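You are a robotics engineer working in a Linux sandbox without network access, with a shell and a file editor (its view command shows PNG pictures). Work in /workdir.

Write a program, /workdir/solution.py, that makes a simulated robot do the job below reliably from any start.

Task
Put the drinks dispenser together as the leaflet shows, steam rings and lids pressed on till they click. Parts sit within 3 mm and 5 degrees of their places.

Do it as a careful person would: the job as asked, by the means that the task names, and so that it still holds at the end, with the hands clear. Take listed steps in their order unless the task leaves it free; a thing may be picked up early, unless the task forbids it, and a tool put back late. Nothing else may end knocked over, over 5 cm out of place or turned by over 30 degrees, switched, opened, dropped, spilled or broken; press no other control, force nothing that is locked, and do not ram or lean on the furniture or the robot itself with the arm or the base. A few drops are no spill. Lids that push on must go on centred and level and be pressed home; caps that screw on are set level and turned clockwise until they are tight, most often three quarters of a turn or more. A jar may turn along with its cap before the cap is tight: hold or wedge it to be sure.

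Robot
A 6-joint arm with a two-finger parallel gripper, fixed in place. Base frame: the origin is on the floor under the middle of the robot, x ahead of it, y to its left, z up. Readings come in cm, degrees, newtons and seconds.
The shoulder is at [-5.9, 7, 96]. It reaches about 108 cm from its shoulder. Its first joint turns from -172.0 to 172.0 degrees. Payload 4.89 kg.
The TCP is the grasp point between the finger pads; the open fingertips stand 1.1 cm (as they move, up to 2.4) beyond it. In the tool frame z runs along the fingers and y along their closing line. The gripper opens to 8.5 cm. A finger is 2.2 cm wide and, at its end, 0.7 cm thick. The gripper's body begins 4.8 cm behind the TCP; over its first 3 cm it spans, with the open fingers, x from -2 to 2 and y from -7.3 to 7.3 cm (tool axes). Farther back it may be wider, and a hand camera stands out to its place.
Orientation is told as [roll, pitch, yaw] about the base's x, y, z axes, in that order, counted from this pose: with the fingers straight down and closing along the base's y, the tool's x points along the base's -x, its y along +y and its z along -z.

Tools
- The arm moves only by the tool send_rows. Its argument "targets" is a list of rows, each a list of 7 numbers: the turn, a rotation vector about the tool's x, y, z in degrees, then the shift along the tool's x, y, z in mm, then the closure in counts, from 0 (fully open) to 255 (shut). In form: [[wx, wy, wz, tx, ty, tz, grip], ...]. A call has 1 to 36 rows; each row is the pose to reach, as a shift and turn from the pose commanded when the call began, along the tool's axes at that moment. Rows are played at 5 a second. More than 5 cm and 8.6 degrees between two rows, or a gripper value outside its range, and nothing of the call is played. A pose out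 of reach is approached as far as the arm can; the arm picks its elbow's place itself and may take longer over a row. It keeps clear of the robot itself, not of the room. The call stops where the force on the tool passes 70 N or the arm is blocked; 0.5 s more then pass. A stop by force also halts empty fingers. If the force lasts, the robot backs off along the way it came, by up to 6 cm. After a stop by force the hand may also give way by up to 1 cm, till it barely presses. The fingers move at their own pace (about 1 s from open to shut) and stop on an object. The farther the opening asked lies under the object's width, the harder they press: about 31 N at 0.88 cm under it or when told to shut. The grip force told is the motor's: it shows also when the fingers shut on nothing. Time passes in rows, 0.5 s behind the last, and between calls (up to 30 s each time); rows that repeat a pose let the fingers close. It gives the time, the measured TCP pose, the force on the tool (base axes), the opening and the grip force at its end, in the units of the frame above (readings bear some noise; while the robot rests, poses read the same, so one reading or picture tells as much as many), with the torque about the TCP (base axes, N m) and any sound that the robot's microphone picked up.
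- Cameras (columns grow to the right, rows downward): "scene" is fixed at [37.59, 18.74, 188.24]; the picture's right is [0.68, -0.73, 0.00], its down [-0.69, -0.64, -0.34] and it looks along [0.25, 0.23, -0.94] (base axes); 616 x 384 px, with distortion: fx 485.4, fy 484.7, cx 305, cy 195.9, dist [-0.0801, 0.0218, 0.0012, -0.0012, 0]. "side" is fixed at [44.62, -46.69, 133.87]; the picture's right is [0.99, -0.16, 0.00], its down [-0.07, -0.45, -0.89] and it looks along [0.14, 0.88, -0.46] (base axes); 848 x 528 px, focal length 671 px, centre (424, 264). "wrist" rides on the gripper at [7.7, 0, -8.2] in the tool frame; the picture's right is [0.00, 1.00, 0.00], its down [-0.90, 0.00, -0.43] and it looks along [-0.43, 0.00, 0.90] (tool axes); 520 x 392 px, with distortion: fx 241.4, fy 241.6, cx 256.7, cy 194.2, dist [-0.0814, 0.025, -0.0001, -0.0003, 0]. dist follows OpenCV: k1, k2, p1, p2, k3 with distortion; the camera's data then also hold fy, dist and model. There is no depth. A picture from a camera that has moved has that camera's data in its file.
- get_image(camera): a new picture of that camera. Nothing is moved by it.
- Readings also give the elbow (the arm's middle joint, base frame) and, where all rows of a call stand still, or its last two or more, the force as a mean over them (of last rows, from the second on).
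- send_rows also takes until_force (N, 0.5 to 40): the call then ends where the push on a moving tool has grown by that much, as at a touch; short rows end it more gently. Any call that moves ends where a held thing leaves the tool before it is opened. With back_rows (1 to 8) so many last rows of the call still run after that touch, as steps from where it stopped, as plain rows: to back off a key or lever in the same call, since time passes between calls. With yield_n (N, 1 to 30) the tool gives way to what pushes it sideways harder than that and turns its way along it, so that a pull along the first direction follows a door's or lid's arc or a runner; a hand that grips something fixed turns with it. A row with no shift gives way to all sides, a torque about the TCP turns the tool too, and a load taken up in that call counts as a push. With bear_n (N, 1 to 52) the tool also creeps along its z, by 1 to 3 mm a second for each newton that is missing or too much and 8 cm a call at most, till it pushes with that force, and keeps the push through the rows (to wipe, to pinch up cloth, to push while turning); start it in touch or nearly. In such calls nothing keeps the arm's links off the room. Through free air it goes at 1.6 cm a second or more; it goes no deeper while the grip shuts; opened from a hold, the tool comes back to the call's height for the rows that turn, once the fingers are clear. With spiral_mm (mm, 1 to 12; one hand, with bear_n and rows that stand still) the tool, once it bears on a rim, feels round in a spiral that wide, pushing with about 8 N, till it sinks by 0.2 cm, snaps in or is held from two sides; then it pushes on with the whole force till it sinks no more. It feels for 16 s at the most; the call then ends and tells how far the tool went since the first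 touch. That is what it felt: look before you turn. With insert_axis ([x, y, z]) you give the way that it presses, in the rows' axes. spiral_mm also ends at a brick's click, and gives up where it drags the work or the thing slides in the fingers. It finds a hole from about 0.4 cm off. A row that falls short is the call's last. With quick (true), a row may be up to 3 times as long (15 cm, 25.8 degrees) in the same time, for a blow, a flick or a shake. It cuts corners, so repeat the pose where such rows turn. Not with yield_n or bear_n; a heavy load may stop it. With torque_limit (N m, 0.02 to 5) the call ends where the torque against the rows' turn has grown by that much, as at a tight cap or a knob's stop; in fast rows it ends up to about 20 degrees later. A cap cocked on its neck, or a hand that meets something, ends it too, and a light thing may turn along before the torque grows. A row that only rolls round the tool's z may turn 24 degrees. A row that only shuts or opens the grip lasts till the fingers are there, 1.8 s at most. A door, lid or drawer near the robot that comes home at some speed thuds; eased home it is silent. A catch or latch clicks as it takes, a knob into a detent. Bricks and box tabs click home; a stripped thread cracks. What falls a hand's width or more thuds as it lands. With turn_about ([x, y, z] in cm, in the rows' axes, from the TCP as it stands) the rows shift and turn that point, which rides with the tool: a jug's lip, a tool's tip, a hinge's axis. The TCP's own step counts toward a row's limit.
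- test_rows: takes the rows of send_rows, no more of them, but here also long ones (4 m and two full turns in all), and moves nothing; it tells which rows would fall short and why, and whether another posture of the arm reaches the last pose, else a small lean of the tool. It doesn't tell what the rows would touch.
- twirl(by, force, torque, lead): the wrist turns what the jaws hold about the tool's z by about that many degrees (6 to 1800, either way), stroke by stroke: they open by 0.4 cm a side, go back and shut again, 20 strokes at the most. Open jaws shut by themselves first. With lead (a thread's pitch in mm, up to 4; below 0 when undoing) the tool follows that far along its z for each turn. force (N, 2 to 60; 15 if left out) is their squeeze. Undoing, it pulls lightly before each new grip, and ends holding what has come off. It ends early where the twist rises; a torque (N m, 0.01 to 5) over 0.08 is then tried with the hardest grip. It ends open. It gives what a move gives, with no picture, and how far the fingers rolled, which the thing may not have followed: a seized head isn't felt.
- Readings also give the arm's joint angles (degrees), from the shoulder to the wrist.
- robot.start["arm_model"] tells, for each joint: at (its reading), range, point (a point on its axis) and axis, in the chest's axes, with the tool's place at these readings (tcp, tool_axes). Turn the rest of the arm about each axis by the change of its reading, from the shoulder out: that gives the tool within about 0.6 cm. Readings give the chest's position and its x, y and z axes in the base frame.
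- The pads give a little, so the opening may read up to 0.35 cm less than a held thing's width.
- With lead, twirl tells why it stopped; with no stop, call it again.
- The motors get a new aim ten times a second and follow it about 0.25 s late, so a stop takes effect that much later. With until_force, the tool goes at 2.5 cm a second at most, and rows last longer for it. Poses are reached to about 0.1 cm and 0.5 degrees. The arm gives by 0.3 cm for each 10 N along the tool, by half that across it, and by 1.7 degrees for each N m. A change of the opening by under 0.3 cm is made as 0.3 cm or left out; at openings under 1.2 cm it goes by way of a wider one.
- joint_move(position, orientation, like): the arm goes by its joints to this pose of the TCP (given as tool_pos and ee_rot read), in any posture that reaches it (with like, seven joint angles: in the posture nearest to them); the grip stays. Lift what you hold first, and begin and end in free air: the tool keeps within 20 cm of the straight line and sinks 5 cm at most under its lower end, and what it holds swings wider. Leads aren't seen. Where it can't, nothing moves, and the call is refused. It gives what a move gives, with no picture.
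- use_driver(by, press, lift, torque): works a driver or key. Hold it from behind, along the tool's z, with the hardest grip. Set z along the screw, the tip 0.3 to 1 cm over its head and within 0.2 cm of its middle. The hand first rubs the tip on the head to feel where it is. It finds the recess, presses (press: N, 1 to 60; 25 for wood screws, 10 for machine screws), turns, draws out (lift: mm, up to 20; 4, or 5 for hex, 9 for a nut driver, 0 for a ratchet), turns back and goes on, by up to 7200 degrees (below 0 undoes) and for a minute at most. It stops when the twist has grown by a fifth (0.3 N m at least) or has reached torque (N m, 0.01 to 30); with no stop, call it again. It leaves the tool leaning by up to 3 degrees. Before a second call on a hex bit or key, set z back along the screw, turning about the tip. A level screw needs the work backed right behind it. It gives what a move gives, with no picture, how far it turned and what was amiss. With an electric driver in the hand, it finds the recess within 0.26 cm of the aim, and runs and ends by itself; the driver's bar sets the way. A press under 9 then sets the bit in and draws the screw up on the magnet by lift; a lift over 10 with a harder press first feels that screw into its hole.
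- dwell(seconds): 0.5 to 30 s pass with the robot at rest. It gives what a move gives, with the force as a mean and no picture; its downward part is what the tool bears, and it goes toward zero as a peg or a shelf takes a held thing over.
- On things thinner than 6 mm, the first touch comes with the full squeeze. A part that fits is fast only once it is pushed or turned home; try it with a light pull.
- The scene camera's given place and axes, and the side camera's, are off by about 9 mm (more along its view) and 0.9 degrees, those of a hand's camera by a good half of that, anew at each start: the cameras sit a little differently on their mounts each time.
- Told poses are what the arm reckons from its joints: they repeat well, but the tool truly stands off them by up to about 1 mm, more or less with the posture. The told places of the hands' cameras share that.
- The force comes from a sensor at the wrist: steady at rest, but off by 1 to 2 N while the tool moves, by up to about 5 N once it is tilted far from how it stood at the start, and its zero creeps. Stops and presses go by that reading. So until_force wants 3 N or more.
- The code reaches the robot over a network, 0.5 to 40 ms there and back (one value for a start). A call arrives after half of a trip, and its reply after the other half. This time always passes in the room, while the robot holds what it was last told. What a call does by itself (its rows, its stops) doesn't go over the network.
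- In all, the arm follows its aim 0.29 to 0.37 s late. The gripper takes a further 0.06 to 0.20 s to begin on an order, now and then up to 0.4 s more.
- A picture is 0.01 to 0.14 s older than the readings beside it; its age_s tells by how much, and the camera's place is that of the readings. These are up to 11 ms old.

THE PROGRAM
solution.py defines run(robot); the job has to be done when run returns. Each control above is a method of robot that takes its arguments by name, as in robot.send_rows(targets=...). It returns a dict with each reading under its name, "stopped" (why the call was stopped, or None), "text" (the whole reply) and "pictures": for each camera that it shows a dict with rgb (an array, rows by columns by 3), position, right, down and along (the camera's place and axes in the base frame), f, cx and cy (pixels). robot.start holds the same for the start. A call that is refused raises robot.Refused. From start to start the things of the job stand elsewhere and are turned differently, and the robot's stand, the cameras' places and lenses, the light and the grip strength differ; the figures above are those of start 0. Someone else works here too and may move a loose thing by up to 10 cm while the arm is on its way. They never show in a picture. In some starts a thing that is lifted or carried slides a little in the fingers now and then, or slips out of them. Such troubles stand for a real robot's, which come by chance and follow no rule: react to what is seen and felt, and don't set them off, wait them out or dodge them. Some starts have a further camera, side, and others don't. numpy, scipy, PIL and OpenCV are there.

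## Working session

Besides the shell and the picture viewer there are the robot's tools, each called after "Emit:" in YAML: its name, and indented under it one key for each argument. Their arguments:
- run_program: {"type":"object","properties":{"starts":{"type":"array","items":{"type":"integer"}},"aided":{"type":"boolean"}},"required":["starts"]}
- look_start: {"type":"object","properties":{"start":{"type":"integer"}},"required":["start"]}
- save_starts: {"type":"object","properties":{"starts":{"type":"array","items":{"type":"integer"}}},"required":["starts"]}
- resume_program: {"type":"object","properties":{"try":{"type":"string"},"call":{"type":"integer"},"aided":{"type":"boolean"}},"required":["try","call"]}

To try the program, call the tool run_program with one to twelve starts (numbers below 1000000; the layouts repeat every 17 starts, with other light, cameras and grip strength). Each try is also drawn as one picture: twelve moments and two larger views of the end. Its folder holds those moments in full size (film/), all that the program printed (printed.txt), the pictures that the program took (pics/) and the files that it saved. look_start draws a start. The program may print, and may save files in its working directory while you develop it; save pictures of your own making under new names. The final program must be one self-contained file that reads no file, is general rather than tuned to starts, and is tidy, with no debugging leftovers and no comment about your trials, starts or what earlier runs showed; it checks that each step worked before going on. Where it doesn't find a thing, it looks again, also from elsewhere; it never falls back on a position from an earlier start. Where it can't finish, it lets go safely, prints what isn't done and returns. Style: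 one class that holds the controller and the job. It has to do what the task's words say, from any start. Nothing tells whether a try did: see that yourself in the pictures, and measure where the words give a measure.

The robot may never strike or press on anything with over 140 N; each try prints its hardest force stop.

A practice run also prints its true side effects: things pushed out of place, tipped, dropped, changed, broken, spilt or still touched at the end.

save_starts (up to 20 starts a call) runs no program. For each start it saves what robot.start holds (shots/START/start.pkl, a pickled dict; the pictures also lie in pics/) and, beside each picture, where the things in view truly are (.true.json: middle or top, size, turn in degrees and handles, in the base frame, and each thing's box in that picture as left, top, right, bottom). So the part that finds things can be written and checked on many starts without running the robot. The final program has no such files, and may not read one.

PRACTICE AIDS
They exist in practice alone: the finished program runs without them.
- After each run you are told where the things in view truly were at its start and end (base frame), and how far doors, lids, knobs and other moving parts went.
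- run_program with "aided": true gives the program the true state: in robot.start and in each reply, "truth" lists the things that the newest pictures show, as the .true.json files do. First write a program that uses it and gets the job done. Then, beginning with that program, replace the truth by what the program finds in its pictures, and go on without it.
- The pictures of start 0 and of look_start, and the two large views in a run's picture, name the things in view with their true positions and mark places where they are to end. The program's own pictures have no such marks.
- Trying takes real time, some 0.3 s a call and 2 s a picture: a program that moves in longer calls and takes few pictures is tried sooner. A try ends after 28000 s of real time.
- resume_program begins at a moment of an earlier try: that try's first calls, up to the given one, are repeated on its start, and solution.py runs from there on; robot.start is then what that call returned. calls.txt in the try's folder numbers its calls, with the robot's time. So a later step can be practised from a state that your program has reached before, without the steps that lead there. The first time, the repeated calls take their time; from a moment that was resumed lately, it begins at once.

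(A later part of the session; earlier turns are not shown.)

```bash
cd /workdir && cat src/e_job.py
```

```text
# ---------------------------------------------------------------- the controller and the job

SQUEEZE = 0.9
TOUCH, PRESSES = 5, (28, 38)
PERCHES = (SHELF_Z, TOP_Z + 0.3, FLOOR_Z + 1.5, TOP_Z + 3, TOP_Z + 7)
CONFIRMED = 0.42
WANTED = ([(CANISTER, colour, 1) for colour in FLAVOURS[::-1]] + [(LID, colour, 1) for colour in FLAVOURS[::-1]]
          + [(RING, "blue", 3), (NOZZLE, "red", 3), (PAN, "grey", 1), (GRID, "grey", 1), (FUNNEL, "white", 3),
             (STIRRER, "white", 3)])


def paced(path):
    """The rows for a fine path: as long as rows may be, easing in and out."""
    far, swing = gaps(path)
    travel = np.concatenate([[0], np.cumsum(np.maximum(far / 4.6, swing / 7.8))])
    ramp = np.arange(1, int(travel[-1] + 3.6))
    speeds = np.minimum(1, 0.4 * np.minimum(ramp, ramp[::-1]))
    stops = np.interp(np.cumsum(speeds) / speeds.sum() * travel[-1], travel, np.arange(len(path)))
    return [blend(path[i], path[i + 1], [stop - i])[0] for stop in stops for i in [min(int(stop), len(path) - 2)]]


class Assembler:
    """Drives the arm, keeps a model of the table up to date and works through the leaflet.

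    A step that goes amiss raises RuntimeError; the hand is then freed and the step is begun again.
    """

    def __init__(self, robot):
        self.robot = robot
        shoulder = np.add(robot.start["chest position"], robot.start["arm_model"]["point"][0])
        self.room = SimpleNamespace(shoulder=shoulder, table=SimpleNamespace(level=-np.inf), body=None, fixed=[], loose=[])
        self.correction, self.gains, self.blur = np.eye(4), None, None
        self.opening, self.held, self.flavours = FULL_OPENING, None, FLAVOURS
        self.seated, self.barred, self.clicked = [], [], False
        self.note(robot.start)
        self.aim = self.pose

    @property
    def things(self):
        return self.room.fixed + self.room.loose

    def covers(self, *left_out):
        """The things that may hide others."""
        return [thing for thing in without(self.things, *left_out) if thing.shape is not BOARD]

    # ------------------------------------------------------------ moving

    def note(self, reply):
        turned = Rotation.from_euler("xyz", reply["ee_rot"], degrees=True).as_matrix()
        self.reply, self.pose, self.width = reply, frame(turned @ FINGERS_DOWN, reply["tool_pos"]), reply["gripper_width"]
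        self.clicked |= any(row.startswith("heard") and ("snap" in row or "click" in row) for row in reply["text"].split("\n"))

    def play(self, poses, **options):
        """Sends tool poses as rows. Tells whether all of them were played."""
        closure, played = float(np.clip(255 * (1 - self.opening / FULL_OPENING), 0, 255)), True
        while played and len(poses):
            steps = untwist(inverse(self.aim) @ np.array(poses[:36]))
            count = 1 + int(np.cumprod(np.degrees(norm(np.diff(steps[:, 3:], axis=0))) < 8.5).sum())
            rows = [[*np.degrees(step[3:]).tolist(), *(10 * step[:3]).tolist(), closure] for step in steps[:count]]
            self.note(self.robot.send_rows(targets=rows, **options))
            played = not (self.reply["stopped"] or "out of reach" in self.reply["text"] or "bear_n" in options)
            self.aim, poses = poses[count - 1] if played else self.pose, poses[count:]
            if self.held and (self.width < self.opening + 0.3 or "left the tool" in self.reply["text"]):
                part, self.held = self.held, None
                part.pose, part.flat, part.match = self.pose @ part.in_hand, False, 0
                raise RuntimeError("the part slipped out")
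        return played

    def set_opening(self, opening):
        opening = min(opening, FULL_OPENING)
        if opening != self.opening:
            self.opening = opening
            self.play([self.aim] * 2)

    def steady(self):
        """Takes out what is left between the arm's aim and its pose."""
        far, swing = gaps(np.array([self.pose, self.aim]))
        if far[0] > 0.05 or swing[0] > 0.25:
            target, self.aim = self.aim, self.pose
            self.play([target] * 2)

    def slide(self, *poses, step=1.2):
        """Goes straight through the poses."""
        return self.play(line(self.aim, *poses, step=step)[1:])

    def feel(self, *poses, step=0.45, force=TOUCH):
        """Goes straight through the poses and stops at a touch. Gives how far short of the last one it ended."""
        self.play(line(self.aim, *poses, step=step)[1:], until_force=force)
        return norm(poses[-1][:3, 3] - self.pose[:3, 3])

    def travel(self, target, opening=None):
        """Goes by a free way to a pose in free air, and arrives with this opening."""
        if opening is not None:
            self.set_opening(min(opening, self.opening))
        load = moved(self.held.in_hand, some(self.held.shape.rim, 150)) if self.held else ()
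        legs = route(self.room, self.aim, target, self.width, without(self.things, self.held), load)
        if legs is None:
            raise RuntimeError("no free way")
        rows = [self.aim, *(pose for leg in legs for pose in paced(leg)), target, target]
        played = self.play(rows[1:])
        if played and norm(self.pose[:3, 3] - target[:3, 3]) > 0.5:
            self.steady()
        if not played or norm(self.pose[:3, 3] - target[:3, 3]) > 0.5:
            passed = np.argmin([norm(pose[:3, 3] - self.pose[:3, 3]) for pose in rows])
            self.slide(*rows[max(passed - 3, 0):max(passed, 1)][::-1])
            raise RuntimeError("stopped on the way")
        if opening is not None:
            self.set_opening(opening)

    # ------------------------------------------------------------ looking

    def picture(self):
        return self.robot.get_image(camera="wrist")["pictures"]["wrist"], self.width

    def develop(self, pictures):
        views = [make_view(picture, width, self.correction) for picture, width in pictures]
        if self.gains is None:
            self.gains, self.blur = white_balance(views), excess_blur(views)
        for view in views:
            classify(view, self.gains)
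            sharpen(view, self.blur)
        return views

    def snap(self):
        return self.develop([self.picture()])

    def pictures_from(self, poses):
        pictures = []
        for pose in poses:
            with suppress(RuntimeError, self.robot.Refused):
                self.travel(pose, None if self.held else FULL_OPENING)
                pictures.append(self.picture())
        return pictures

    def pictures_of(self, place, away, count):
        return self.pictures_from(viewpoints(self.room, self.aim, place, away, count, self.things))

    def watched_place(self):
        """Where the scene camera looks, a little under the shoulder's height."""
        scene = self.robot.start["pictures"]["scene"]
        eye, along = np.array(scene["position"]), np.array(scene["along"])
        return eye + along * (self.room.shoulder[2] - 20 - eye[2]) / along[2]

    def survey(self, turn_number):
        """Pictures from two arcs over the table; each turn takes them from other places."""
        ahead = self.watched_place() - self.room.shoulder
        yaws = np.degrees(np.arctan2(ahead[1], ahead[0])) + np.linspace(-40, 40, 6) * (1, 1.2, 0.8)[turn_number % 3]
        poses = np.array([shift(self.room.shoulder + 11 * Z) @ turn(Z, yaw) @ shift(reach * X) @ turn(Z, roll) @ frame(FINGERS_DOWN)
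                          for reach, arc in ((62, yaws), (82, yaws[::-1])) for yaw in arc
                          for roll in [(0, 70, -70)[turn_number % 3]]])
        return self.pictures_from(poses[reachable(posture(poses, self.room.shoulder))])

    def search_table(self, shape, colour, views, count, level=None):
        table = self.room.table
        return search(shape, colour, views, self.covers(), table, table.low, table.high, count, level)

    def map_table(self, body, views):
        """Notes the body, the table, and the leaflet on its stand."""
        room = self.room
        room.body, room.fixed, room.table = body, [body], find_table(views, body)
        room.fixed += self.search_table(LEAFLET, "paper", views, 1, room.table.level + 0.5)

    def take_stock(self):
        """Finds the body, sets the hand's camera right on it, and then finds all else."""
        room, pictures, centre = self.room, [], self.watched_place()
        for turn_number in range(3):
            pictures += self.survey(turn_number)
            views = self.develop(pictures)
            body = find_body(views, centre - (65, 65, 0), centre + (65, 65, 25))
            if body and body.match > 0.4:
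                break
        else:
            return False
        self.map_table(body, views)
        close = self.pictures_of(body.pose[:3, 3] + 13 * Z, 26, 7)
        for views in (close, close + pictures, close + pictures):
            views = self.develop(views)
            fitted, self.correction = calibrate(body, views, self.correction)
            body.pose = fitted.pose
        self.map_table(body, views)
        room.table.boards = find_boards(views, self.covers(), room.table)
        for turn_number in (1, 2, 3):
            for shape, colour, count in WANTED:
                count -= len(self.loose_parts(shape, colour))
                room.loose += self.search_table(shape, colour, views, count) if count else []
            if turn_number == 3 or len(room.loose) == sum(count for _, _, count in WANTED):
                break
            views += self.develop(self.survey(turn_number))
        room.fixed += room.table.boards + find_holders(views, room.table.boards, self.covers())
        patches = moved(body.pose, np.array([lattice((x - 1, SEAT_Y - 1, TOP_Z), (x + 1, SEAT_Y + 1, TOP_Z), 1) for x in LANES]))
        shares = {colour: votes(views, patches, colour, []).mean(1) for colour in FLAVOURS}
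        self.flavours = max(permutations(FLAVOURS), key=lambda order: sum(shares[c][i] for i, c in enumerate(order)))
        return True

    def loose_parts(self, shape, colour):
        return [part for part in self.room.loose if part.shape is shape and part.colour == colour]

    def refit(self, thing, views):
        """The thing as it shows in the views, near where it was thought to be."""
        others, reaches = self.covers(thing), (8, 6, 4, 3, 2, 1.5, 1.5)
        others += [put(board, shift(-0.25 * Z) @ board.pose) for board in self.room.table.boards]
        if thing.flat:
            seen = judge(fit(thing, views, others, springs((1, 1, 0.005, 0.03, 0.03, 10)), reaches), views, others)
            if len(views) == 1 or seen.match > SURE + 0.1:
                return seen
        if len(views) == 1:
            return judge(fit(thing, views, others, springs((0.3, 0.3, 0.08, 3, 3, 8)), reaches), views, others)
        free = fit(thing, views, others, springs((1, 1, 0.5, 8, 8, 15)), reaches)
        free = settle(free, views, others, self.room.table)
        return max(free, seen, key=lambda t: t.match) if thing.flat else free

    def place_body(self, pose):
        change = pose @ inverse(self.room.body.pose)
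        for thing in [self.room.body] + self.seated:
            thing.pose = change @ thing.pose

    def refit_body(self, views):
        """Brings the body, and what is seated on it, up to date. Gives it as seen."""
        body, others = self.room.body, self.covers(self.room.body)
        seen = judge(fit(body, views, others, springs((0.1, 0.1, 0.03, 0.03, 0.03, 0.3)), (4, 3, 2, 1.5, 1.5)), views, others)
        if seen.match < SURE:
            wide = fit(body, views, others, springs((2, 2, 0.03, 0.03, 0.03, 6)), (20, 14, 10, 7, 5, 3, 2, 1.5, 1.5))
            seen = better(seen, judge(wide, views, others))
        if seen.match > CONFIRMED:
            self.place_body(seen.pose)
        return seen

    def locate_body(self):
        """Looks at the body from a safe distance, and searches round its place if it isn't there."""
        body = self.room.body
        views = self.develop(self.pictures_of(middle(body) + 5 * Z, 34, 2))
        if not views or self.refit_body(views).match < CONFIRMED:
            views += self.develop(self.pictures_of(middle(body) + 5 * Z, 42, 5))
            found = views and find_body(views, middle(body) + (-30, -30, 5), middle(body) + (30, 30, 10))
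            if found and found.match > CONFIRMED:
                self.place_body(shift((body.pose[2, 3] - found.pose[2, 3]) * Z) @ found.pose)
                self.refit_body(views)

    def adopt(self, thing, seen):
        thing.pose, thing.flat, thing.match = seen.pose, seen.flat, seen.match

    def hunt(self, shape, colour, views, things, low, high):
        """Such parts as may lie between two corners on the table, or else may have fallen onto the body."""
        table, around = self.room.table, moved(self.room.body.pose, corners(BODY.bounds))[:, :2]
        found = search(shape, colour, views, things, table, low, high, 1)
        for height in PERCHES:
            if all(thing.match < SURE for thing in found):
                found += search(shape, colour, views, things, table, around.min(0), around.max(0), 1, table.level + height)
        return found

    def follow_neighbours(self, part, views):
        """Brings the loose things round the part up to date; one that has left its place is sought nearby."""
        for other in without(self.room.loose, part):
            place = middle(other)
            if norm(place - middle(part)) > part.shape.radius + other.shape.radius + 10:
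                continue
            seen = judge(put(other, other.pose), views, self.covers(other), 3)
            if len(views) > 1 or seen.evidence < 0:
                seen = self.refit(other, views)
                if seen.evidence < -0.5:
                    other.match = 0
                    seen = max([seen] + search(other.shape, other.colour, views, self.covers(other), self.room.table,
                                               place[:2] - 13, place[:2] + 13, 1), key=lambda t: t.match)
                if seen.match > SURE:
                    self.adopt(other, seen)

    def locate(self, part):
        """Brings the part and its neighbours up to date; where it isn't found, looks farther afield."""
        room, place = self.room, middle(part)
        views = self.develop(self.pictures_of(place, 17 + 0.8 * part.shape.radius, 2))
        self.follow_neighbours(part, views)
        seen, others = self.refit(part, views) if views else judge(part, [], []), self.covers(part)
        level = support(room.table, place[None])[0] if lowest(part) < room.table.level + 1.8 else lowest(part)
        if seen.match < SURE + 0.08 or part.shape is GRID:
            seen = max(seen, recognise(part.shape, part.colour, views, others, room.table, place, level), key=lambda t: t.evidence)
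        if seen.match < CONFIRMED:
            views += self.develop(self.pictures_of(place, 30, 4))
            if not views:
                raise RuntimeError("no sight of the part")
            seen = max([seen, self.refit(part, views)] + self.hunt(part.shape, part.colour, views, others, place[:2] - 20,
< truncated lines 283-342 >
...5, 0.03, 0.5, 0.3, 8, 0.5), axes), (14, 10, 7, 5, 3, 2, 1.5, 1.5))
                    for start in starts]
            seen = better(seen, max((judge(thing, views, []) for thing in slid), key=lambda thing: thing.match))
        if seen.match > LIKELY:
            part.pose, part.in_hand = seen.pose, inverse(self.pose) @ seen.pose
        if self.refit_body(views).evidence < -1:
            raise RuntimeError("the body isn't where it was")
        return views

    def can_follow(self, way):
        """Whether the hand can go along these tool poses, with what it holds, and touch nothing."""
        poses = np.concatenate([line(*way, step=1.0), backing(way[-1])])
        return (np.isfinite(awkwardness(self.room, poses).max())
                and clearance(self.room, poses, self.width, without(self.things, self.held)).min() > -0.1)

    def set_down(self, way):
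        """Lowers the held part by touch along tool poses, and lets it go."""
        if self.feel(way[-2]) < 0.3:
            self.feel(shift(-0.12 * Z) @ way[-1], step=0.15)
        self.let_go(self.width + PICK_PLAY)

    def park(self, way):
        """Sets the held part down at the end of its way."""
        part = self.held
        self.travel(way[0] @ inverse(part.in_hand))
        self.sight_hold()
        if not self.can_follow(way @ inverse(part.in_hand)):
            raise RuntimeError("the part has turned in the fingers")
        self.set_down(way @ inverse(part.in_hand))
        part.pose, part.flat = way[-1], True

    def insert(self, step, spin):
        """Leads the held part home. Tells whether it got there."""
        part, body = self.held, self.room.body
        self.travel(body.pose @ step.way[0] @ spin @ inverse(part.in_hand))
        for _ in range(3):
            views = self.sight_hold()
            way = body.pose @ self.seat_offset(step, views) @ step.way @ spin @ inverse(part.in_hand)
            if not self.can_follow(way):
                break
            if self.lead_in(step, way):
                return True
            self.slide(shift(max(way[1, 2, 3] - self.aim[2, 3], 0) * Z) @ self.aim, step=0.6)
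            self.feel(way[0])
        return False

    def seat_offset(self, step, views):
        """How the seated part that takes this one has used its play, in the body's frame."""
        body = self.room.body
        for base in self.seated:
            if base.shape is BASES.get(step.shape.name) and norm(base.step.home[:2, 3] - step.home[:2, 3]) < 1:
                others = self.covers(base)
                seen = fit(base, views, others, springs((0.08, 0.08, 0.02, 0.1, 0.1, 1)), (4, 3, 2, 1.5, 1.5))
                if judge(seen, views, others).match > LIKELY:
                    base.pose = seen.pose
                off = inverse(body.pose) @ base.pose
                yaw = 0 if base.shape.round else heading(off)
                return shift(*off[:2, 3], 0) @ turn(Z, yaw) @ shift(*-step.home[:2, 3], 0)
        return np.eye(4)

    def lead_in(self, step, way):
        """Follows the tool's way by touch, feels round where the part catches, and presses those parts that click."""
        if self.feel(way[0], way[1]) > 0.3:
            return False
        self.steady()
        if step.shape is PAN:
            for aside in (0, 0.17, -0.17, 0.34, -0.34):
                above, down, home = shift(aside * self.room.body.pose[:3, 0]) @ way[1:]
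                if self.feel(above, down, step=0.15) < 0.25:
                    return self.feel(home, step=0.15) < 0.2
                self.slide(above)
            return False
        short = self.feel(shift(-0.1 * Z) @ way[-1], step=0.25 if step.shape is STIRRER else 0.15)
        slack = 0.45 if step.press or step.shape is GRID else 0.25
        if short < slack or step.shape is GRID:
            return short < slack
        self.play([self.aim] * 5, bear_n=8, spiral_mm=3, insert_axis=(-Z @ self.pose[:3, :3]).tolist())
        self.play([self.aim] * 3, bear_n=1)
        return self.feel(shift(*self.pose[:2, 3] - way[-1][:2, 3], -0.1) @ way[-1], step=0.15) < slack

    def press_on(self, part):
        """Presses on the part's top with both fingertips, harder if need be. Tells whether it clicked."""
        if not self.clicked:
            touch = self.pushing_pose(CAP_PUSH, part, shift(0.6 * Z) @ part.pose[None].repeat(2, 0))
            touch, above = part.pose @ touch, shift(0.6 * Z) @ part.pose @ touch
            self.travel(backing(above)[-2], CAP_PUSH.widths[0])
            self.steady()
            for force in PRESSES:
                if not self.clicked and self.feel(above) < 0.3:
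                    self.feel(shift(-2.2 * Z) @ touch, step=0.15, force=force)
                    self.slide(above, step=0.6)
            self.slide(backing(above)[-1])
        return self.clicked

    def pushing_pose(self, pushes, part, way):
        """The handiest of the tool's poses, in the part's frame, for pushing it along a way."""
        costs = grip_costs(self.room, pushes, way, 0, self.room.fixed, without(self.room.loose, part))
        if costs.min() > 20:
            raise RuntimeError("no room to push the part")
        costs += angle_between((way[-1] @ pushes.grips)[..., :3, 0], self.aim[:3, 0]) / 60
        return pushes.grips.reshape(-1, 4, 4)[costs.argmin()]

    def push_grid(self, grid, step):
        """Slides the grid back along the pan with the fingertips, steering it so that its ribs drop in."""
        body = self.room.body
        way = np.array([body.pose @ step.home, shift(-1.2 * body.pose[:3, 1]) @ body.pose @ step.way[-1] @ shift(0, 0, -0.5)])
        tool = self.pushing_pose(GRID_PUSH, grid, way)
        self.travel(backing(way[1] @ tool)[-2], GRID_PUSH.widths[0])
        self.steady()
        views = self.snap()
        self.refit_body(views)
        home = body.pose @ self.seat_offset(step, views) @ step.home
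        seen = self.refit(grid, views)
        x, y, _ = (inverse(home) @ (seen if seen.match > CONFIRMED else grid).pose)[:3, 3]
        start, *pushes = home @ frame(place=[(x, y - 1, 0), (x, y, 0), (0, 0.4 * y, 0), (0, 0.15, 0)]) @ tool
        grid.match = 0
        if self.feel(start) < 0.3:
            self.feel(*pushes, step=0.15)
            self.slide(start)
            grid.pose = frame(grid.pose[:3, :3], home[:3, 3])
        self.slide(backing(start)[-1])

    def fetch(self, part, way=None):
        """Picks the part up for its way, after putting aside what blocks that. Gives the move that it was taken for."""
        for _ in range(5):
            move = choose_move(self.room, part, way, self.barred)
            if move is None:
                break
            if way is None or not move.blockers:
                self.grasp(part, move)
                self.slide(shift(4 * Z) @ self.aim, step=0.8)
                return move
            self.put_aside(move.blockers[0])
        part.match = 0
        raise RuntimeError("no grip on the part")

    def put_aside(self, part):
        self.confirm(part)
        self.park(self.fetch(part).way)

    def free_hand(self):
        """Sets down whatever is held: on a free place if there is a way to one, else where it was taken from."""
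        part = self.held
        if part:
            single = SimpleNamespace(grips=(part.shape.spins @ inverse(part.in_hand))[None], widths=np.array([self.width]))
            others = without(self.things, part)
            places = parking_places(self.room, part.shape, others, part.shape.rests)
            costs = np.array([grip_costs(self.room, single, rising(place), PICK_PLAY, others, [])[0] for place in places])
            way = rising(part.taken)
            if np.isfinite(costs.min(initial=np.inf)):
                place, spin = np.unravel_index(costs.argmin(), costs.shape)
                way = rising(places[place] @ single.grips[0, spin])
            self.travel(way[0])
            self.set_down(way)
            part.flat = False

    # ------------------------------------------------------------ the job

    def bring_body_in_reach(self, steps):
        """Drags the body nearer where the arm couldn't work on it as it stands."""
        body = self.room.body
        move = body_move(self.room, steps)
        if move is None:
            return True
        for blocker in move.blockers:
            self.put_aside(blocker)
        self.grasp(body, move)
        start, end = move.way @ move.grip
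        self.slide(shift(0.3 * Z) @ self.aim, shift(0.3 * Z) @ end, step=0.6)
        self.slide(end, step=0.1)
        self.let_go(move.width + PICK_PLAY)
        self.locate_body()
        return False

    def next_part(self, step):
        """The part that is to go in next: one that has been begun with, else the nearest. Searches if none is known."""
        room, found = self.room, []
        if not self.loose_parts(step.shape, step.colour):
            for turn_number in range(3):
                if all(part.match < CONFIRMED for part in found):
                    found += self.hunt(step.shape, step.colour, self.develop(self.survey(turn_number)), self.covers(),
                                       room.table.low, room.table.high)
            if not found:
                raise LookupError("the part is nowhere to be seen")
            room.loose.append(max(found, key=lambda part: part.match))
            room.loose[-1].match = 0
        home = (room.body.pose @ step.home)[:3, 3]
        return min(self.loose_parts(step.shape, step.colour), key=lambda part: norm(middle(part) - home) - 100 * (part.step is step))

    def is_home(self, part, step):
        """Whether the part sits in its place, or, if it is to be pressed on, lies ready for that."""
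        off = inverse(self.room.body.pose @ step.home) @ part.pose
        swing = angle_between(off[:3, 2], Z)
        if not part.shape.round:
            swing = max(swing, angle_between(off[:3, 0], part.shape.spins[:, :3, 0]).min())
        apart = moved(off, part.shape.middle[None])[0] - part.shape.middle
        apart[2] -= np.clip(apart[2], 0, 0.25 * step.press)
        return norm(apart) < 0.28 and swing < 4

    def lies_on_pan(self, grid, step):
        off = inverse(self.room.body.pose @ step.home) @ grid.pose
        return grid.shape is GRID and abs(off[0, 0]) > 0.98 and (abs(off[:3, 3] - (0, -2, 0.3)) < (1, 2.5, 0.8)).all()

    def check_seat(self, part, step):
        """Looks where the part has come to lie, and looks closer if that isn't plainly its place."""
        views = self.snap()
        self.refit_body(views)
        seen = self.refit(part, views)
        if seen.match > LIKELY and self.is_home(seen, step):
            self.adopt(part, seen)
        else:
            self.refit_body(self.locate(part))

    def work_on(self, step):
        """One move toward the end of a step. Tells whether the step is done."""
        self.free_hand()
        room, part = self.room, self.next_part(step)
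        self.confirm(part)
        part.step = step
        if not self.is_home(part, step):
            if not self.lies_on_pan(part, step):
                move = self.fetch(part, room.body.pose @ step.way)
                if not move.final:
                    self.park(move.way)
                    return False
                if not self.insert(step, move.spin):
                    raise RuntimeError("the part didn't go in")
                self.let_go(move.width + RELEASE_PLAY)
                part.flat = False
                if step.shape is not GRID:
                    part.pose = room.body.pose @ step.home @ move.spin
            if step.shape is GRID:
                self.push_grid(part, step)
            self.check_seat(part, step)
            if not self.is_home(part, step):
                return False
        part.fast, self.clicked = not step.press or self.press_on(part), False
        if not part.fast:
            self.check_seat(part, step)
            if not self.is_home(part, step):
                return False
        room.loose, room.fixed, self.seated = without(room.loose, part), room.fixed + [part], self.seated + [part]
        return True

    def look_over(self):
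        """Looks at the whole dispenser. Parts that have left their places count as loose again."""
        room = self.room
        views = self.develop(self.pictures_of(middle(room.body) + 6 * Z, 30, 4))
        if views and self.refit_body(views).match > CONFIRMED:
            for part in self.seated:
                part.flat, seen = False, self.refit(part, views)
                if seen.evidence < -1.5 or seen.match > SURE and norm(middle(seen) - middle(part)) > 0.5:
                    part.match = 0
                    room.loose, room.fixed, self.seated = room.loose + [part], without(room.fixed, part), without(self.seated, part)

    def persist(self, work, tries):
        """Repeats the work until it is done."""
        for _ in range(tries):
            try:
                if work():
                    return True
            except (RuntimeError, self.robot.Refused):
                for remedy in (self.locate_body, self.free_hand):
                    with suppress(RuntimeError, self.robot.Refused):
                        remedy()
            except LookupError:
                break
        return False

    def open_steps(self, steps):
        return [step for step in steps if not any(part.step is step for part in self.seated)]

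    def assemble(self):
        """Does the job. Gives the names of what isn't done."""
        if not self.take_stock():
            return ["everything, as the dispenser's body wasn't found"]
        steps = leaflet_steps(self.flavours)
        self.persist(partial(self.bring_body_in_reach, steps), 5)
        for _ in range(2):
            if not all(self.persist(partial(self.work_on, step), 14) for step in self.open_steps(steps)):
                break
            self.look_over()
            if not self.open_steps(steps):
                break
        return ([f"{step.colour} {step.shape.name}" for step in self.open_steps(steps)]
                + [f"the click of a {part.shape.name}" for part in self.seated if not part.fast])

    def finish(self):
        """Leaves the hand empty, open and well above the work."""
        with suppress(RuntimeError, self.robot.Refused):
            self.free_hand()
        with suppress(RuntimeError, self.robot.Refused):
            if self.held:
                self.feel(shift((self.room.table.level - self.aim[2, 3]) * Z) @ self.aim)
                self.let_go(self.width + PICK_PLAY)
            q = posture(self.pose, self.room.shoulder)
            self.travel(arm_frames(np.array([q[0], 50, 38, 0, np.pi / 2, q[5]]), self.room.shoulder)[0], FULL_OPENING)


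def run(robot):
    assembler = Assembler(robot)
    left = assembler.assemble()
    assembler.finish()
    print("Not done: " + ", ".join(left) if left else "The dispenser is assembled.")
```

```bash
cd /workdir && sed -n 278,348p src/e_job.py; cat dev/trace.py; cat dev/lg.sh
```

```text
        if seen.match < CONFIRMED:
            views += self.develop(self.pictures_of(place, 30, 4))
            if not views:
                raise RuntimeError("no sight of the part")
            seen = max([seen, self.refit(part, views)] + self.hunt(part.shape, part.colour, views, others, place[:2] - 20,
                                                                   place[:2] + 20), key=lambda t: t.match)
        if seen.match < LIKELY:
            room.loose = without(room.loose, part)
            raise RuntimeError("part not found")
        self.adopt(part, seen)
        return views

    def confirm(self, part):
        """Takes a close look at the part, unless it is small and surely stands upright."""
        if part.match < SURE or not part.flat or tilt(part) > 3 or part.shape in (PAN, GRID):
            self.locate(part)

    # ------------------------------------------------------------ handling

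    def grasp(self, part, move):
        """Closes the fingers on the part, after a last look at it."""
        self.travel(backing(part.pose @ move.grip)[-1], move.width + PICK_PLAY)
        self.steady()
        views = self.snap()
        if part is self.room.body:
            self.refit_body(views)
        else:
            seen, least, part.match = self.refit(part, views), min(0.7 * part.match, CONFIRMED - 0.05), 0
            if seen.match < least or norm(middle(seen) - middle(part)) > 0.6:
                raise RuntimeError("the part isn't where it was")
            self.follow_neighbours(part, views)
            if len(in_the_way(self.room, rising(part.pose), move.grip, self.width - 0.3,
                              without(self.room.loose, part))) > len(move.blockers):
                raise RuntimeError("something has come in the way")
            part.pose = seen.pose
        way = backing(part.pose @ move.grip)
        if self.feel(way[-1] @ shift(0, 0, 0.5), way[0]) < 0.25:
            self.steady()
            self.set_opening(max(move.width - SQUEEZE, 0))
            if -0.45 < self.width - move.width < 0.3:
                self.held, self.clicked = part, False
                part.in_hand, part.taken = inverse(move.grip), way[0]
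                return
        self.barred.append(way[0])
        self.let_go(move.width + PICK_PLAY)
        raise RuntimeError("no hold on the part")

    def let_go(self, opening):
        """Opens the fingers and draws the hand back."""
        if self.held:
            self.held.pose, self.held = self.pose @ self.held.in_hand, None
        self.set_opening(opening)
        self.play([*line(self.aim, back := backing(self.aim)[-1], step=1.2)[1:], back])

    def sight_hold(self):
        """Measures in one picture how the held part sits in the fingers and where the body is. Gives that view."""
        self.steady()
        part, views, axes = self.held, self.snap(), self.pose[:3, :3]
        part.pose = self.pose @ part.in_hand
        seen = judge(fit(part, views, [], springs((0.08, 0.03, 0.04, 0.2, 0.4, 0.3), axes), (4, 3, 2, 1.5, 1.5)), views, [])
        if seen.match < SURE + 0.1:
            pivot = self.pose @ shift(0, 0, fingertip(self.width) - 0.6)
            starts = [shift(-drop * Z) @ pivot @ turn(Y, swing) @ inverse(pivot) @ part.pose
                      for drop in (0, 0.5) for swing in (0, -11, 11, -24, 24)]
            slid = [fit(put(part, start), views, [], springs((0.5, 0.03, 0.5, 0.3, 8, 0.5), axes), (14, 10, 7, 5, 3, 2, 1.5, 1.5))
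                    for start in starts]
            seen = better(seen, max((judge(thing, views, []) for thing in slid), key=lambda thing: thing.match))
        if seen.match > LIKELY:
            part.pose, part.in_hand = seen.pose, inverse(self.pose) @ seen.pose
        if self.refit_body(views).evidence < -1:
            raise RuntimeError("the body isn't where it was")


# ---- development tracing
import resource, json, os, pickle, time, traceback
np.set_printoptions(precision=2, suppress=True, linewidth=200)
CFG = json.load(open('/workdir/dev/cfg.json'))
_S = SimpleNamespace(calls=0, pics=0, job=None, truth=[], n=0, t0=time.time(), notes=[])
_SH = {s.name: s for s in (BODY, PAN, GRID, NOZZLE, FUNNEL, RING, CANISTER, STIRRER, LID, LEAFLET, BOARD, HOLDER)}
def log(*a):
    with open('log.txt', 'a') as f: print(f"{_S.job.reply['t']:6.1f} c{_S.calls}", *a, file=f)
def pp(T): return np.r_[T[:3, 3], Rotation.from_matrix(T[:3, :3]).as_euler('xyz', degrees=True)].round(2)
def nm(t): return t.shape.name.split()[-1]
def err(t):
    c = [np.array(x['centre']) - middle(t) for x in _S.truth if nm(t) in x['name']]
    c = min(c, key=norm, default=None)
    return '' if c is None or norm(c) > 2.5 else f'true{c}'
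def show(tag, views, things):
    os.makedirs('dbg', exist_ok=True)
    for view in views[:2]:
        _S.n += 1; im = cv2.resize(np.uint8(255 * (view.source[0]['rgb'][:, :, ::-1] / 255) ** .75), None, fx=2, fy=2, interpolation=cv2.INTER_CUBIC)
        for t, c in zip(things, [(255, 0, 255), (0, 255, 255), (0, 255, 0)]):
            e = outline(t.shape, moved(inverse(t.pose), view.pose[None, :3, 3])[0]); P = moved(t.pose, e[:, 0]); u = project(view, P)
            k = pick(view.clear, u) & ~hidden(view, P, [t] + [o for o in _S.job.covers() if o.shape is not t.shape or norm(middle(o) - middle(t)) > 2])
            for p in 2 * u[k] + .5: cv2.circle(im, tuple((p * 16).astype(int).tolist()), 14, c, -1, cv2.LINE_AA, 4)
        cv2.imwrite(f'dbg/{_S.n:03}_{tag}.jpg', im)
    return f'#{_S.n}'
def keep(tag, views, things, **more):
    if CFG.get('keep'):
        with open('views.pkl', 'ab') as f: pickle.dump(dict(tag=tag, n=_S.n, views=[v.source for v in views], correction=_S.job.correction, gains=_S.job.gains, blur=_S.job.blur, things=[(t.shape.name, t.colour, t.pose) for t in things], room=[(t.shape.name, t.colour, t.pose) for t in _S.job.things], truth=_S.truth, **more), f)
class Spy:
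    def __init__(s, robot): s.r, s.start, s.Refused = robot, robot.start, robot.Refused
    def get_image(s, **k):
        _S.calls += 1; r = s.r.get_image(**k); _S.truth = r.get('truth', []); _S.truth = _S.truth.get('things', []) if isinstance(_S.truth, dict) else _S.truth; return r
    def send_rows(s, **k):
        _S.calls += 1
        try: r = s.r.send_rows(**k)
        except s.Refused as e: log('REFUSED', e); raise
        extra = [l for l in r['text'].split('\n') if l.split(':')[0] not in ('t', 'tool_pos', 'ee_rot', 'ft_force', 'moment', 'gripper_width', 'gripper_force', 'joint angles', 'elbow', 'chest position', 'chest axes', 'truth', "joints allow a turn about the tool's z of") and l.strip()]
        if extra and (r['stopped'] or any(w in ' '.join(extra) for w in ('heard', 'reach')) or 'bear_n' in k): log('   >', {a: b for a, b in k.items() if a in ('until_force', 'bear_n')}, ' | '.join(extra).replace('the force on the tool changed by as much as was asked', 'touch').split('; the commanded')[0][:330], np.array(r['ft_force']))
        return r
def wrap(name):
    def deco(f):
        old = getattr(Assembler, name); setattr(Assembler, name, lambda self, *a, **k: f(self, partial(old, self), *a, **k))
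    return deco
_make_view = make_view
def make_view(p, w, c):
    v = _make_view(p, w, c); v.source = (p, w); return v
@wrap('refit')
def _(j, old, t, views):
    r = old(t, views)
    if not getattr(_S, 'quiet', 0):
        log(' refit', nm(t), f'v{len(views)} m{r.match:.2f} e{r.evidence:.1f}', 'flat' if r.flat else f'tilt{tilt(r):.0f}', middle(r) - middle(t), err(r), show('refit_' + nm(t), views, [r]) if (len(views) == 1 or r.match < .5) and not getattr(_S, 'all', 0) else ''); keep('refit', views, [r])
    return r
@wrap('locate')
def _(j, old, t):
    _S.part = t; r = old(t); log(' located', nm(t), f'm{t.match:.2f}', middle(t), f'tilt{tilt(t):.0f}', err(t)); return r
@wrap('refit_body')
def _(j, old, views):
    a = j.room.body.pose; r = old(views); log(' body', len(views), pp(inverse(a) @ r.pose)[[0, 1, 2, 5]], f'm{r.match:.2f} e{r.evidence:.1f}'); return r
@wrap('sight_hold')
def _(j, old):
    t = j.held; a = t.in_hand; v = old(); m = put(t, t.in_hand); m0 = put(t, a)
    log(' hold', nm(t), f'm{judge(put(t, t.pose), v, []).match:.2f} w{j.width}', middle(m) - middle(m0), np.degrees(untwist(t.in_hand @ inverse(a))[3:]), err(t), show('hold_' + nm(t), v, [t, j.room.body])); keep('hold', v, [t, j.room.body], tool=j.pose, before=a); return v
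@wrap('steady')
def _(j, old):
    a = untwist(inverse(j.aim) @ j.pose); old(); b = untwist(inverse(j.aim) @ j.pose)
    if CFG.get('verbose') or norm(b[:3]) > .08: log(f' steady {norm(a[:3]):.2f}/{np.degrees(norm(a[3:])):.2f} -> {norm(b[:3]):.2f}/{np.degrees(norm(b[3:])):.2f}')
@wrap('can_follow')
def _(j, old, way):
    r = old(way)
    if not r: P = np.concatenate([line(*way, step=1.0), backing(way[-1])]); log(' cannot follow', awkwardness(j.room, P).max(), [(nm(t), round(float(c), 2)) for t in without(j.things, j.held) if (c := clearance(j.room, P, j.width, [t]).min()) < 0])
    return r
@wrap('feel')
def _(j, old, *p, **k):
    r = old(*p, **k)
    if r > .15: log(f' feel short {r:.2f}', p[-1][:3, 3] - j.pose[:3, 3])
    return r
@wrap('lead_in')
def _(j, old, step, way):
    r = old(step, way); log(' lead_in', r, 'tool-way', (j.pose[:3, 3] - way[-1][:3, 3]) @ j.room.body.pose[:3, :3]); return r
@wrap('seat_offset')
def _(j, old, *a):
    r = old(*a); log(' seat', pp(r)[[0, 1, 5]]); return r
@wrap('grasp')
def _(j, old, t, m):
    T = t.pose @ m.grip; log('grasp', nm(t), t.colour, f"final={getattr(m, 'final', 0)} cost{getattr(m, 'cost', 0):.1f} w{m.width} lean{angle_between(T[:3, 2], -Z):.0f} phi{angle_between(m.grip[:3, 2], -Z):.0f} st{stretch(posture(T, j.room.shoulder)):.0f}"); old(t, m); log(' width', j.width)
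@wrap('is_home')
def _(j, old, t, step):
    r = old(t, step); o = inverse(j.room.body.pose @ step.home) @ t.pose
    if norm(o[:3, 3]) < 3 and not np.allclose(o, getattr(_S, 'o', 0)): log(' home?', r, pp(o))
    _S.o = o; return r
def pack(j, steps):
    T = j.things; f = lambda t: dict(shape=t.shape.name, colour=t.colour, pose=t.pose, flat=getattr(t, 'flat', False), match=getattr(t, 'match', 0), step=next((i for i, s in enumerate(steps) if s is getattr(t, 'step', None)), None), seated=any(t is s for s in j.seated), fast=True)
    return dict(fixed=[f(t) for t in j.room.fixed], loose=[f(t) for t in j.room.loose], table=j.room.table, correction=j.correction, gains=j.gains, blur=j.blur, flavours=j.flavours, opening=j.opening, calls=_S.calls, shoulder=j.room.shoulder, scene={k: v for k, v in j.robot.start['pictures']['scene'].items() if k != 'rgb'})
_steps = leaflet_steps
def leaflet_steps(f):
    _S.steps = _steps(f); j = _S.job
    for t in j.things:
        if isinstance(getattr(t, 'step', None), int): t.step = _S.steps[t.step]
    return _S.steps
@wrap('take_stock')
def _(j, old):
    if CFG.get('resume'):
        d = pickle.load(open(CFG['resume'], 'rb')); g = lambda x: SimpleNamespace(**{**x, 'shape': _SH[x['shape']]})
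        j.room.fixed, j.room.loose, j.room.table = [g(x) for x in d['fixed']], [g(x) for x in d['loose']], d['table']; j.room.body = j.room.fixed[0]; j.room.table.boards = [t for t in j.room.fixed if t.shape is BOARD]
        j.seated = [t for t in j.room.fixed if t.seated]; j.correction, j.gains, j.flavours, j.opening, _S.calls = d['correction'], d['gains'], d['flavours'], d['opening'], d['calls']; j.blur = d['blur']; return True
    r = old(); log('stock', r, pp(j.correction), *[f'{nm(t)}:{getattr(t, "match", 0):.2f}' + (f't{tilt(t):.0f}' if tilt(t) > 3 else '') for t in j.things]); return r
@wrap('bring_body_in_reach')
def _(j, old, steps):
    if j.seated: return True
    r = old(steps); log('body in reach', r); return r
@wrap('work_on')
def _(j, old, step):
    i = next(i for i, s in enumerate(_S.steps) if s is step)
    if i >= CFG.get('stop', 20): raise KeyboardInterrupt
    if not os.path.exists(f'state{i}.pkl'): pickle.dump(pack(j, _S.steps), open(f'state{i}.pkl', 'wb'))
    log(f'== step {i} {step.shape.name} real{time.time() - _S.t0:.0f}'); _S.tries = getattr(_S, 'tries', 0) + 1
    try: r = old(step)
    except RuntimeError as e:
        log('!!', e); _S.notes.append(f'{i}:{e}')
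        if len(_S.notes) > CFG.get('errors', 99): raise KeyboardInterrupt
        raise
    return r
@wrap('press_on')
def _(j, old, t):
    r = old(t); log(' press', r); return r
@wrap('follow_neighbours')
def _(j, old, t, views):
    a = [(o, middle(o), o.match) for o in j.room.loose]; _S.quiet = True; old(t, views); _S.quiet = False
    for o, p, m in a:
        if norm(middle(o) - p) > .5 or (o.match == 0) > (m == 0): log(' neighbour', nm(o), middle(o) - p, f'm{o.match:.2f}', err(o))
@wrap('look_over')
def _(j, old):
    _S.quiet = False; _S.all = True; n = len(j.seated); old(); _S.all = False; log('look_over', n, len(j.seated))
_run = run
def run(robot):
    spy = Spy(robot)
    if CFG.get('resume'):
        d = pickle.load(open(CFG['resume'], 'rb')); spy.start = dict(robot.start); spy.start['arm_model'] = dict(point=[d['shoulder'] - robot.start['chest position']]); spy.start['pictures'] = dict(scene=d['scene'])
    init = Assembler.__init__
    def start(self, r): _S.job = self; init(self, r)
    Assembler.__init__ = start
    try: _run(spy)
    except KeyboardInterrupt: print('ABORT')
    except Exception: print(traceback.format_exc()[-900:])
    print(f"t{_S.job.reply['t']:.0f} real{time.time() - _S.t0:.0f} cpu{time.process_time():.0f} rss{resource.getrusage(0).ru_maxrss // 1024}", '; '.join(_S.notes)[:500])
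# usage: lg.sh RUN from_step_pattern nlines
grep -v " refit .* [2-9] m" runs/$1/log.txt | sed 's/joints allow[^|]*| //' | grep -A$3 -m1 "== step $2 " | cut -c1-${4:-230}
```

Emit:
resume_program:
  try: "019_start14"
  call: 210
  aided: true

```text
start 14: the program ran to its end; ended at 966 s after 254 calls; force stops 0; side effects: machine stirrer0 is still touched; picture: runs/021_start14/film.png
truly, at the start (base frame, cm): drinks dispenser body middle [57.6, 50.3, 81.9], turned -51.0 degrees; drip pan middle [81.9, 30.3, 75.7], turned -45.0 degrees; drip grid middle [73.7, 23.5, 75.5], turned -45.0 degrees; red nozzle middle [69.4, 38.7, 76.6], turned -120.0 degrees; mixing funnel middle [62.5, 25.0, 76.7], turned -45.0 degrees; orange canister middle [44.5, 65.1, 78.3], turned -45.0 degrees; powder stirrer middle [24.0, 80.0, 76.8], turned 141.0 degrees; red nozzle middle [89.8, 16.8, 75.6], turned -122.0 degrees; mixing funnel middle [68.9, 18.7, 76.7], turned -45.0 degrees; cocoa canister middle [38.2, 71.4, 78.3], turned -45.0 degrees; powder stirrer middle [28.2, 62.4, 77.8], turned -137.0 degrees; red nozzle middle [74.9, 11.1, 76.6], turned 48.0 degrees; mixing funnel middle [81.6, 8.6, 75.7], turned -107.0 degrees; tea canister middle [31.8, 77.8, 78.3], turned -45.0 degrees; powder stirrer middle [40.8, 36.8, 76.8], turned 64.0 degrees; steam ring middle [57.7, 20.2, 75.7], turned -45.0 degrees
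truly, at the end (base frame, cm): drinks dispenser body middle [57.6, 50.3, 81.9], turned -51.0 degrees; drip pan middle [51.9, 45.7, 75.9], turned -51.0 degrees; drip grid middle [53.6, 47.1, 76.5], turned -51.0 degrees; red nozzle middle [49.3, 53.5, 85.1], turned -96.0 degrees; mixing funnel middle [49.3, 53.5, 87.4], turned -19.0 degrees; orange canister middle [53.6, 57.2, 92.3], turned -51.0 degrees; powder stirrer middle [60.7, 52.6, 100.7], turned 141.0 degrees; red nozzle middle [59.1, 41.4, 85.1], turned -96.0 degrees; mixing funnel middle [54.3, 47.4, 87.4], turned -20.0 degrees; cocoa canister middle [58.5, 51.1, 92.3], turned -51.0 degrees; powder stirrer middle [60.7, 53.0, 92.2], turned -134.0 degrees; red nozzle middle [54.2, 47.5, 85.1], turned 81.0 degrees; mixing funnel middle [59.2, 41.3, 87.4], turned -58.0 degrees; tea canister middle [63.5, 45.0, 92.3], turned -51.0 degrees; powder stirrer middle [55.7, 58.9, 92.2], turned 39.0 degrees; steam ring middle [49.3, 53.5, 89.2], turned -5.0 degrees
ABORT
t966 real1472 cpu86 rss137 8:the part isn't where it was; 11:the part isn't where it was; 15:part not found; 15:the part didn't go in
```

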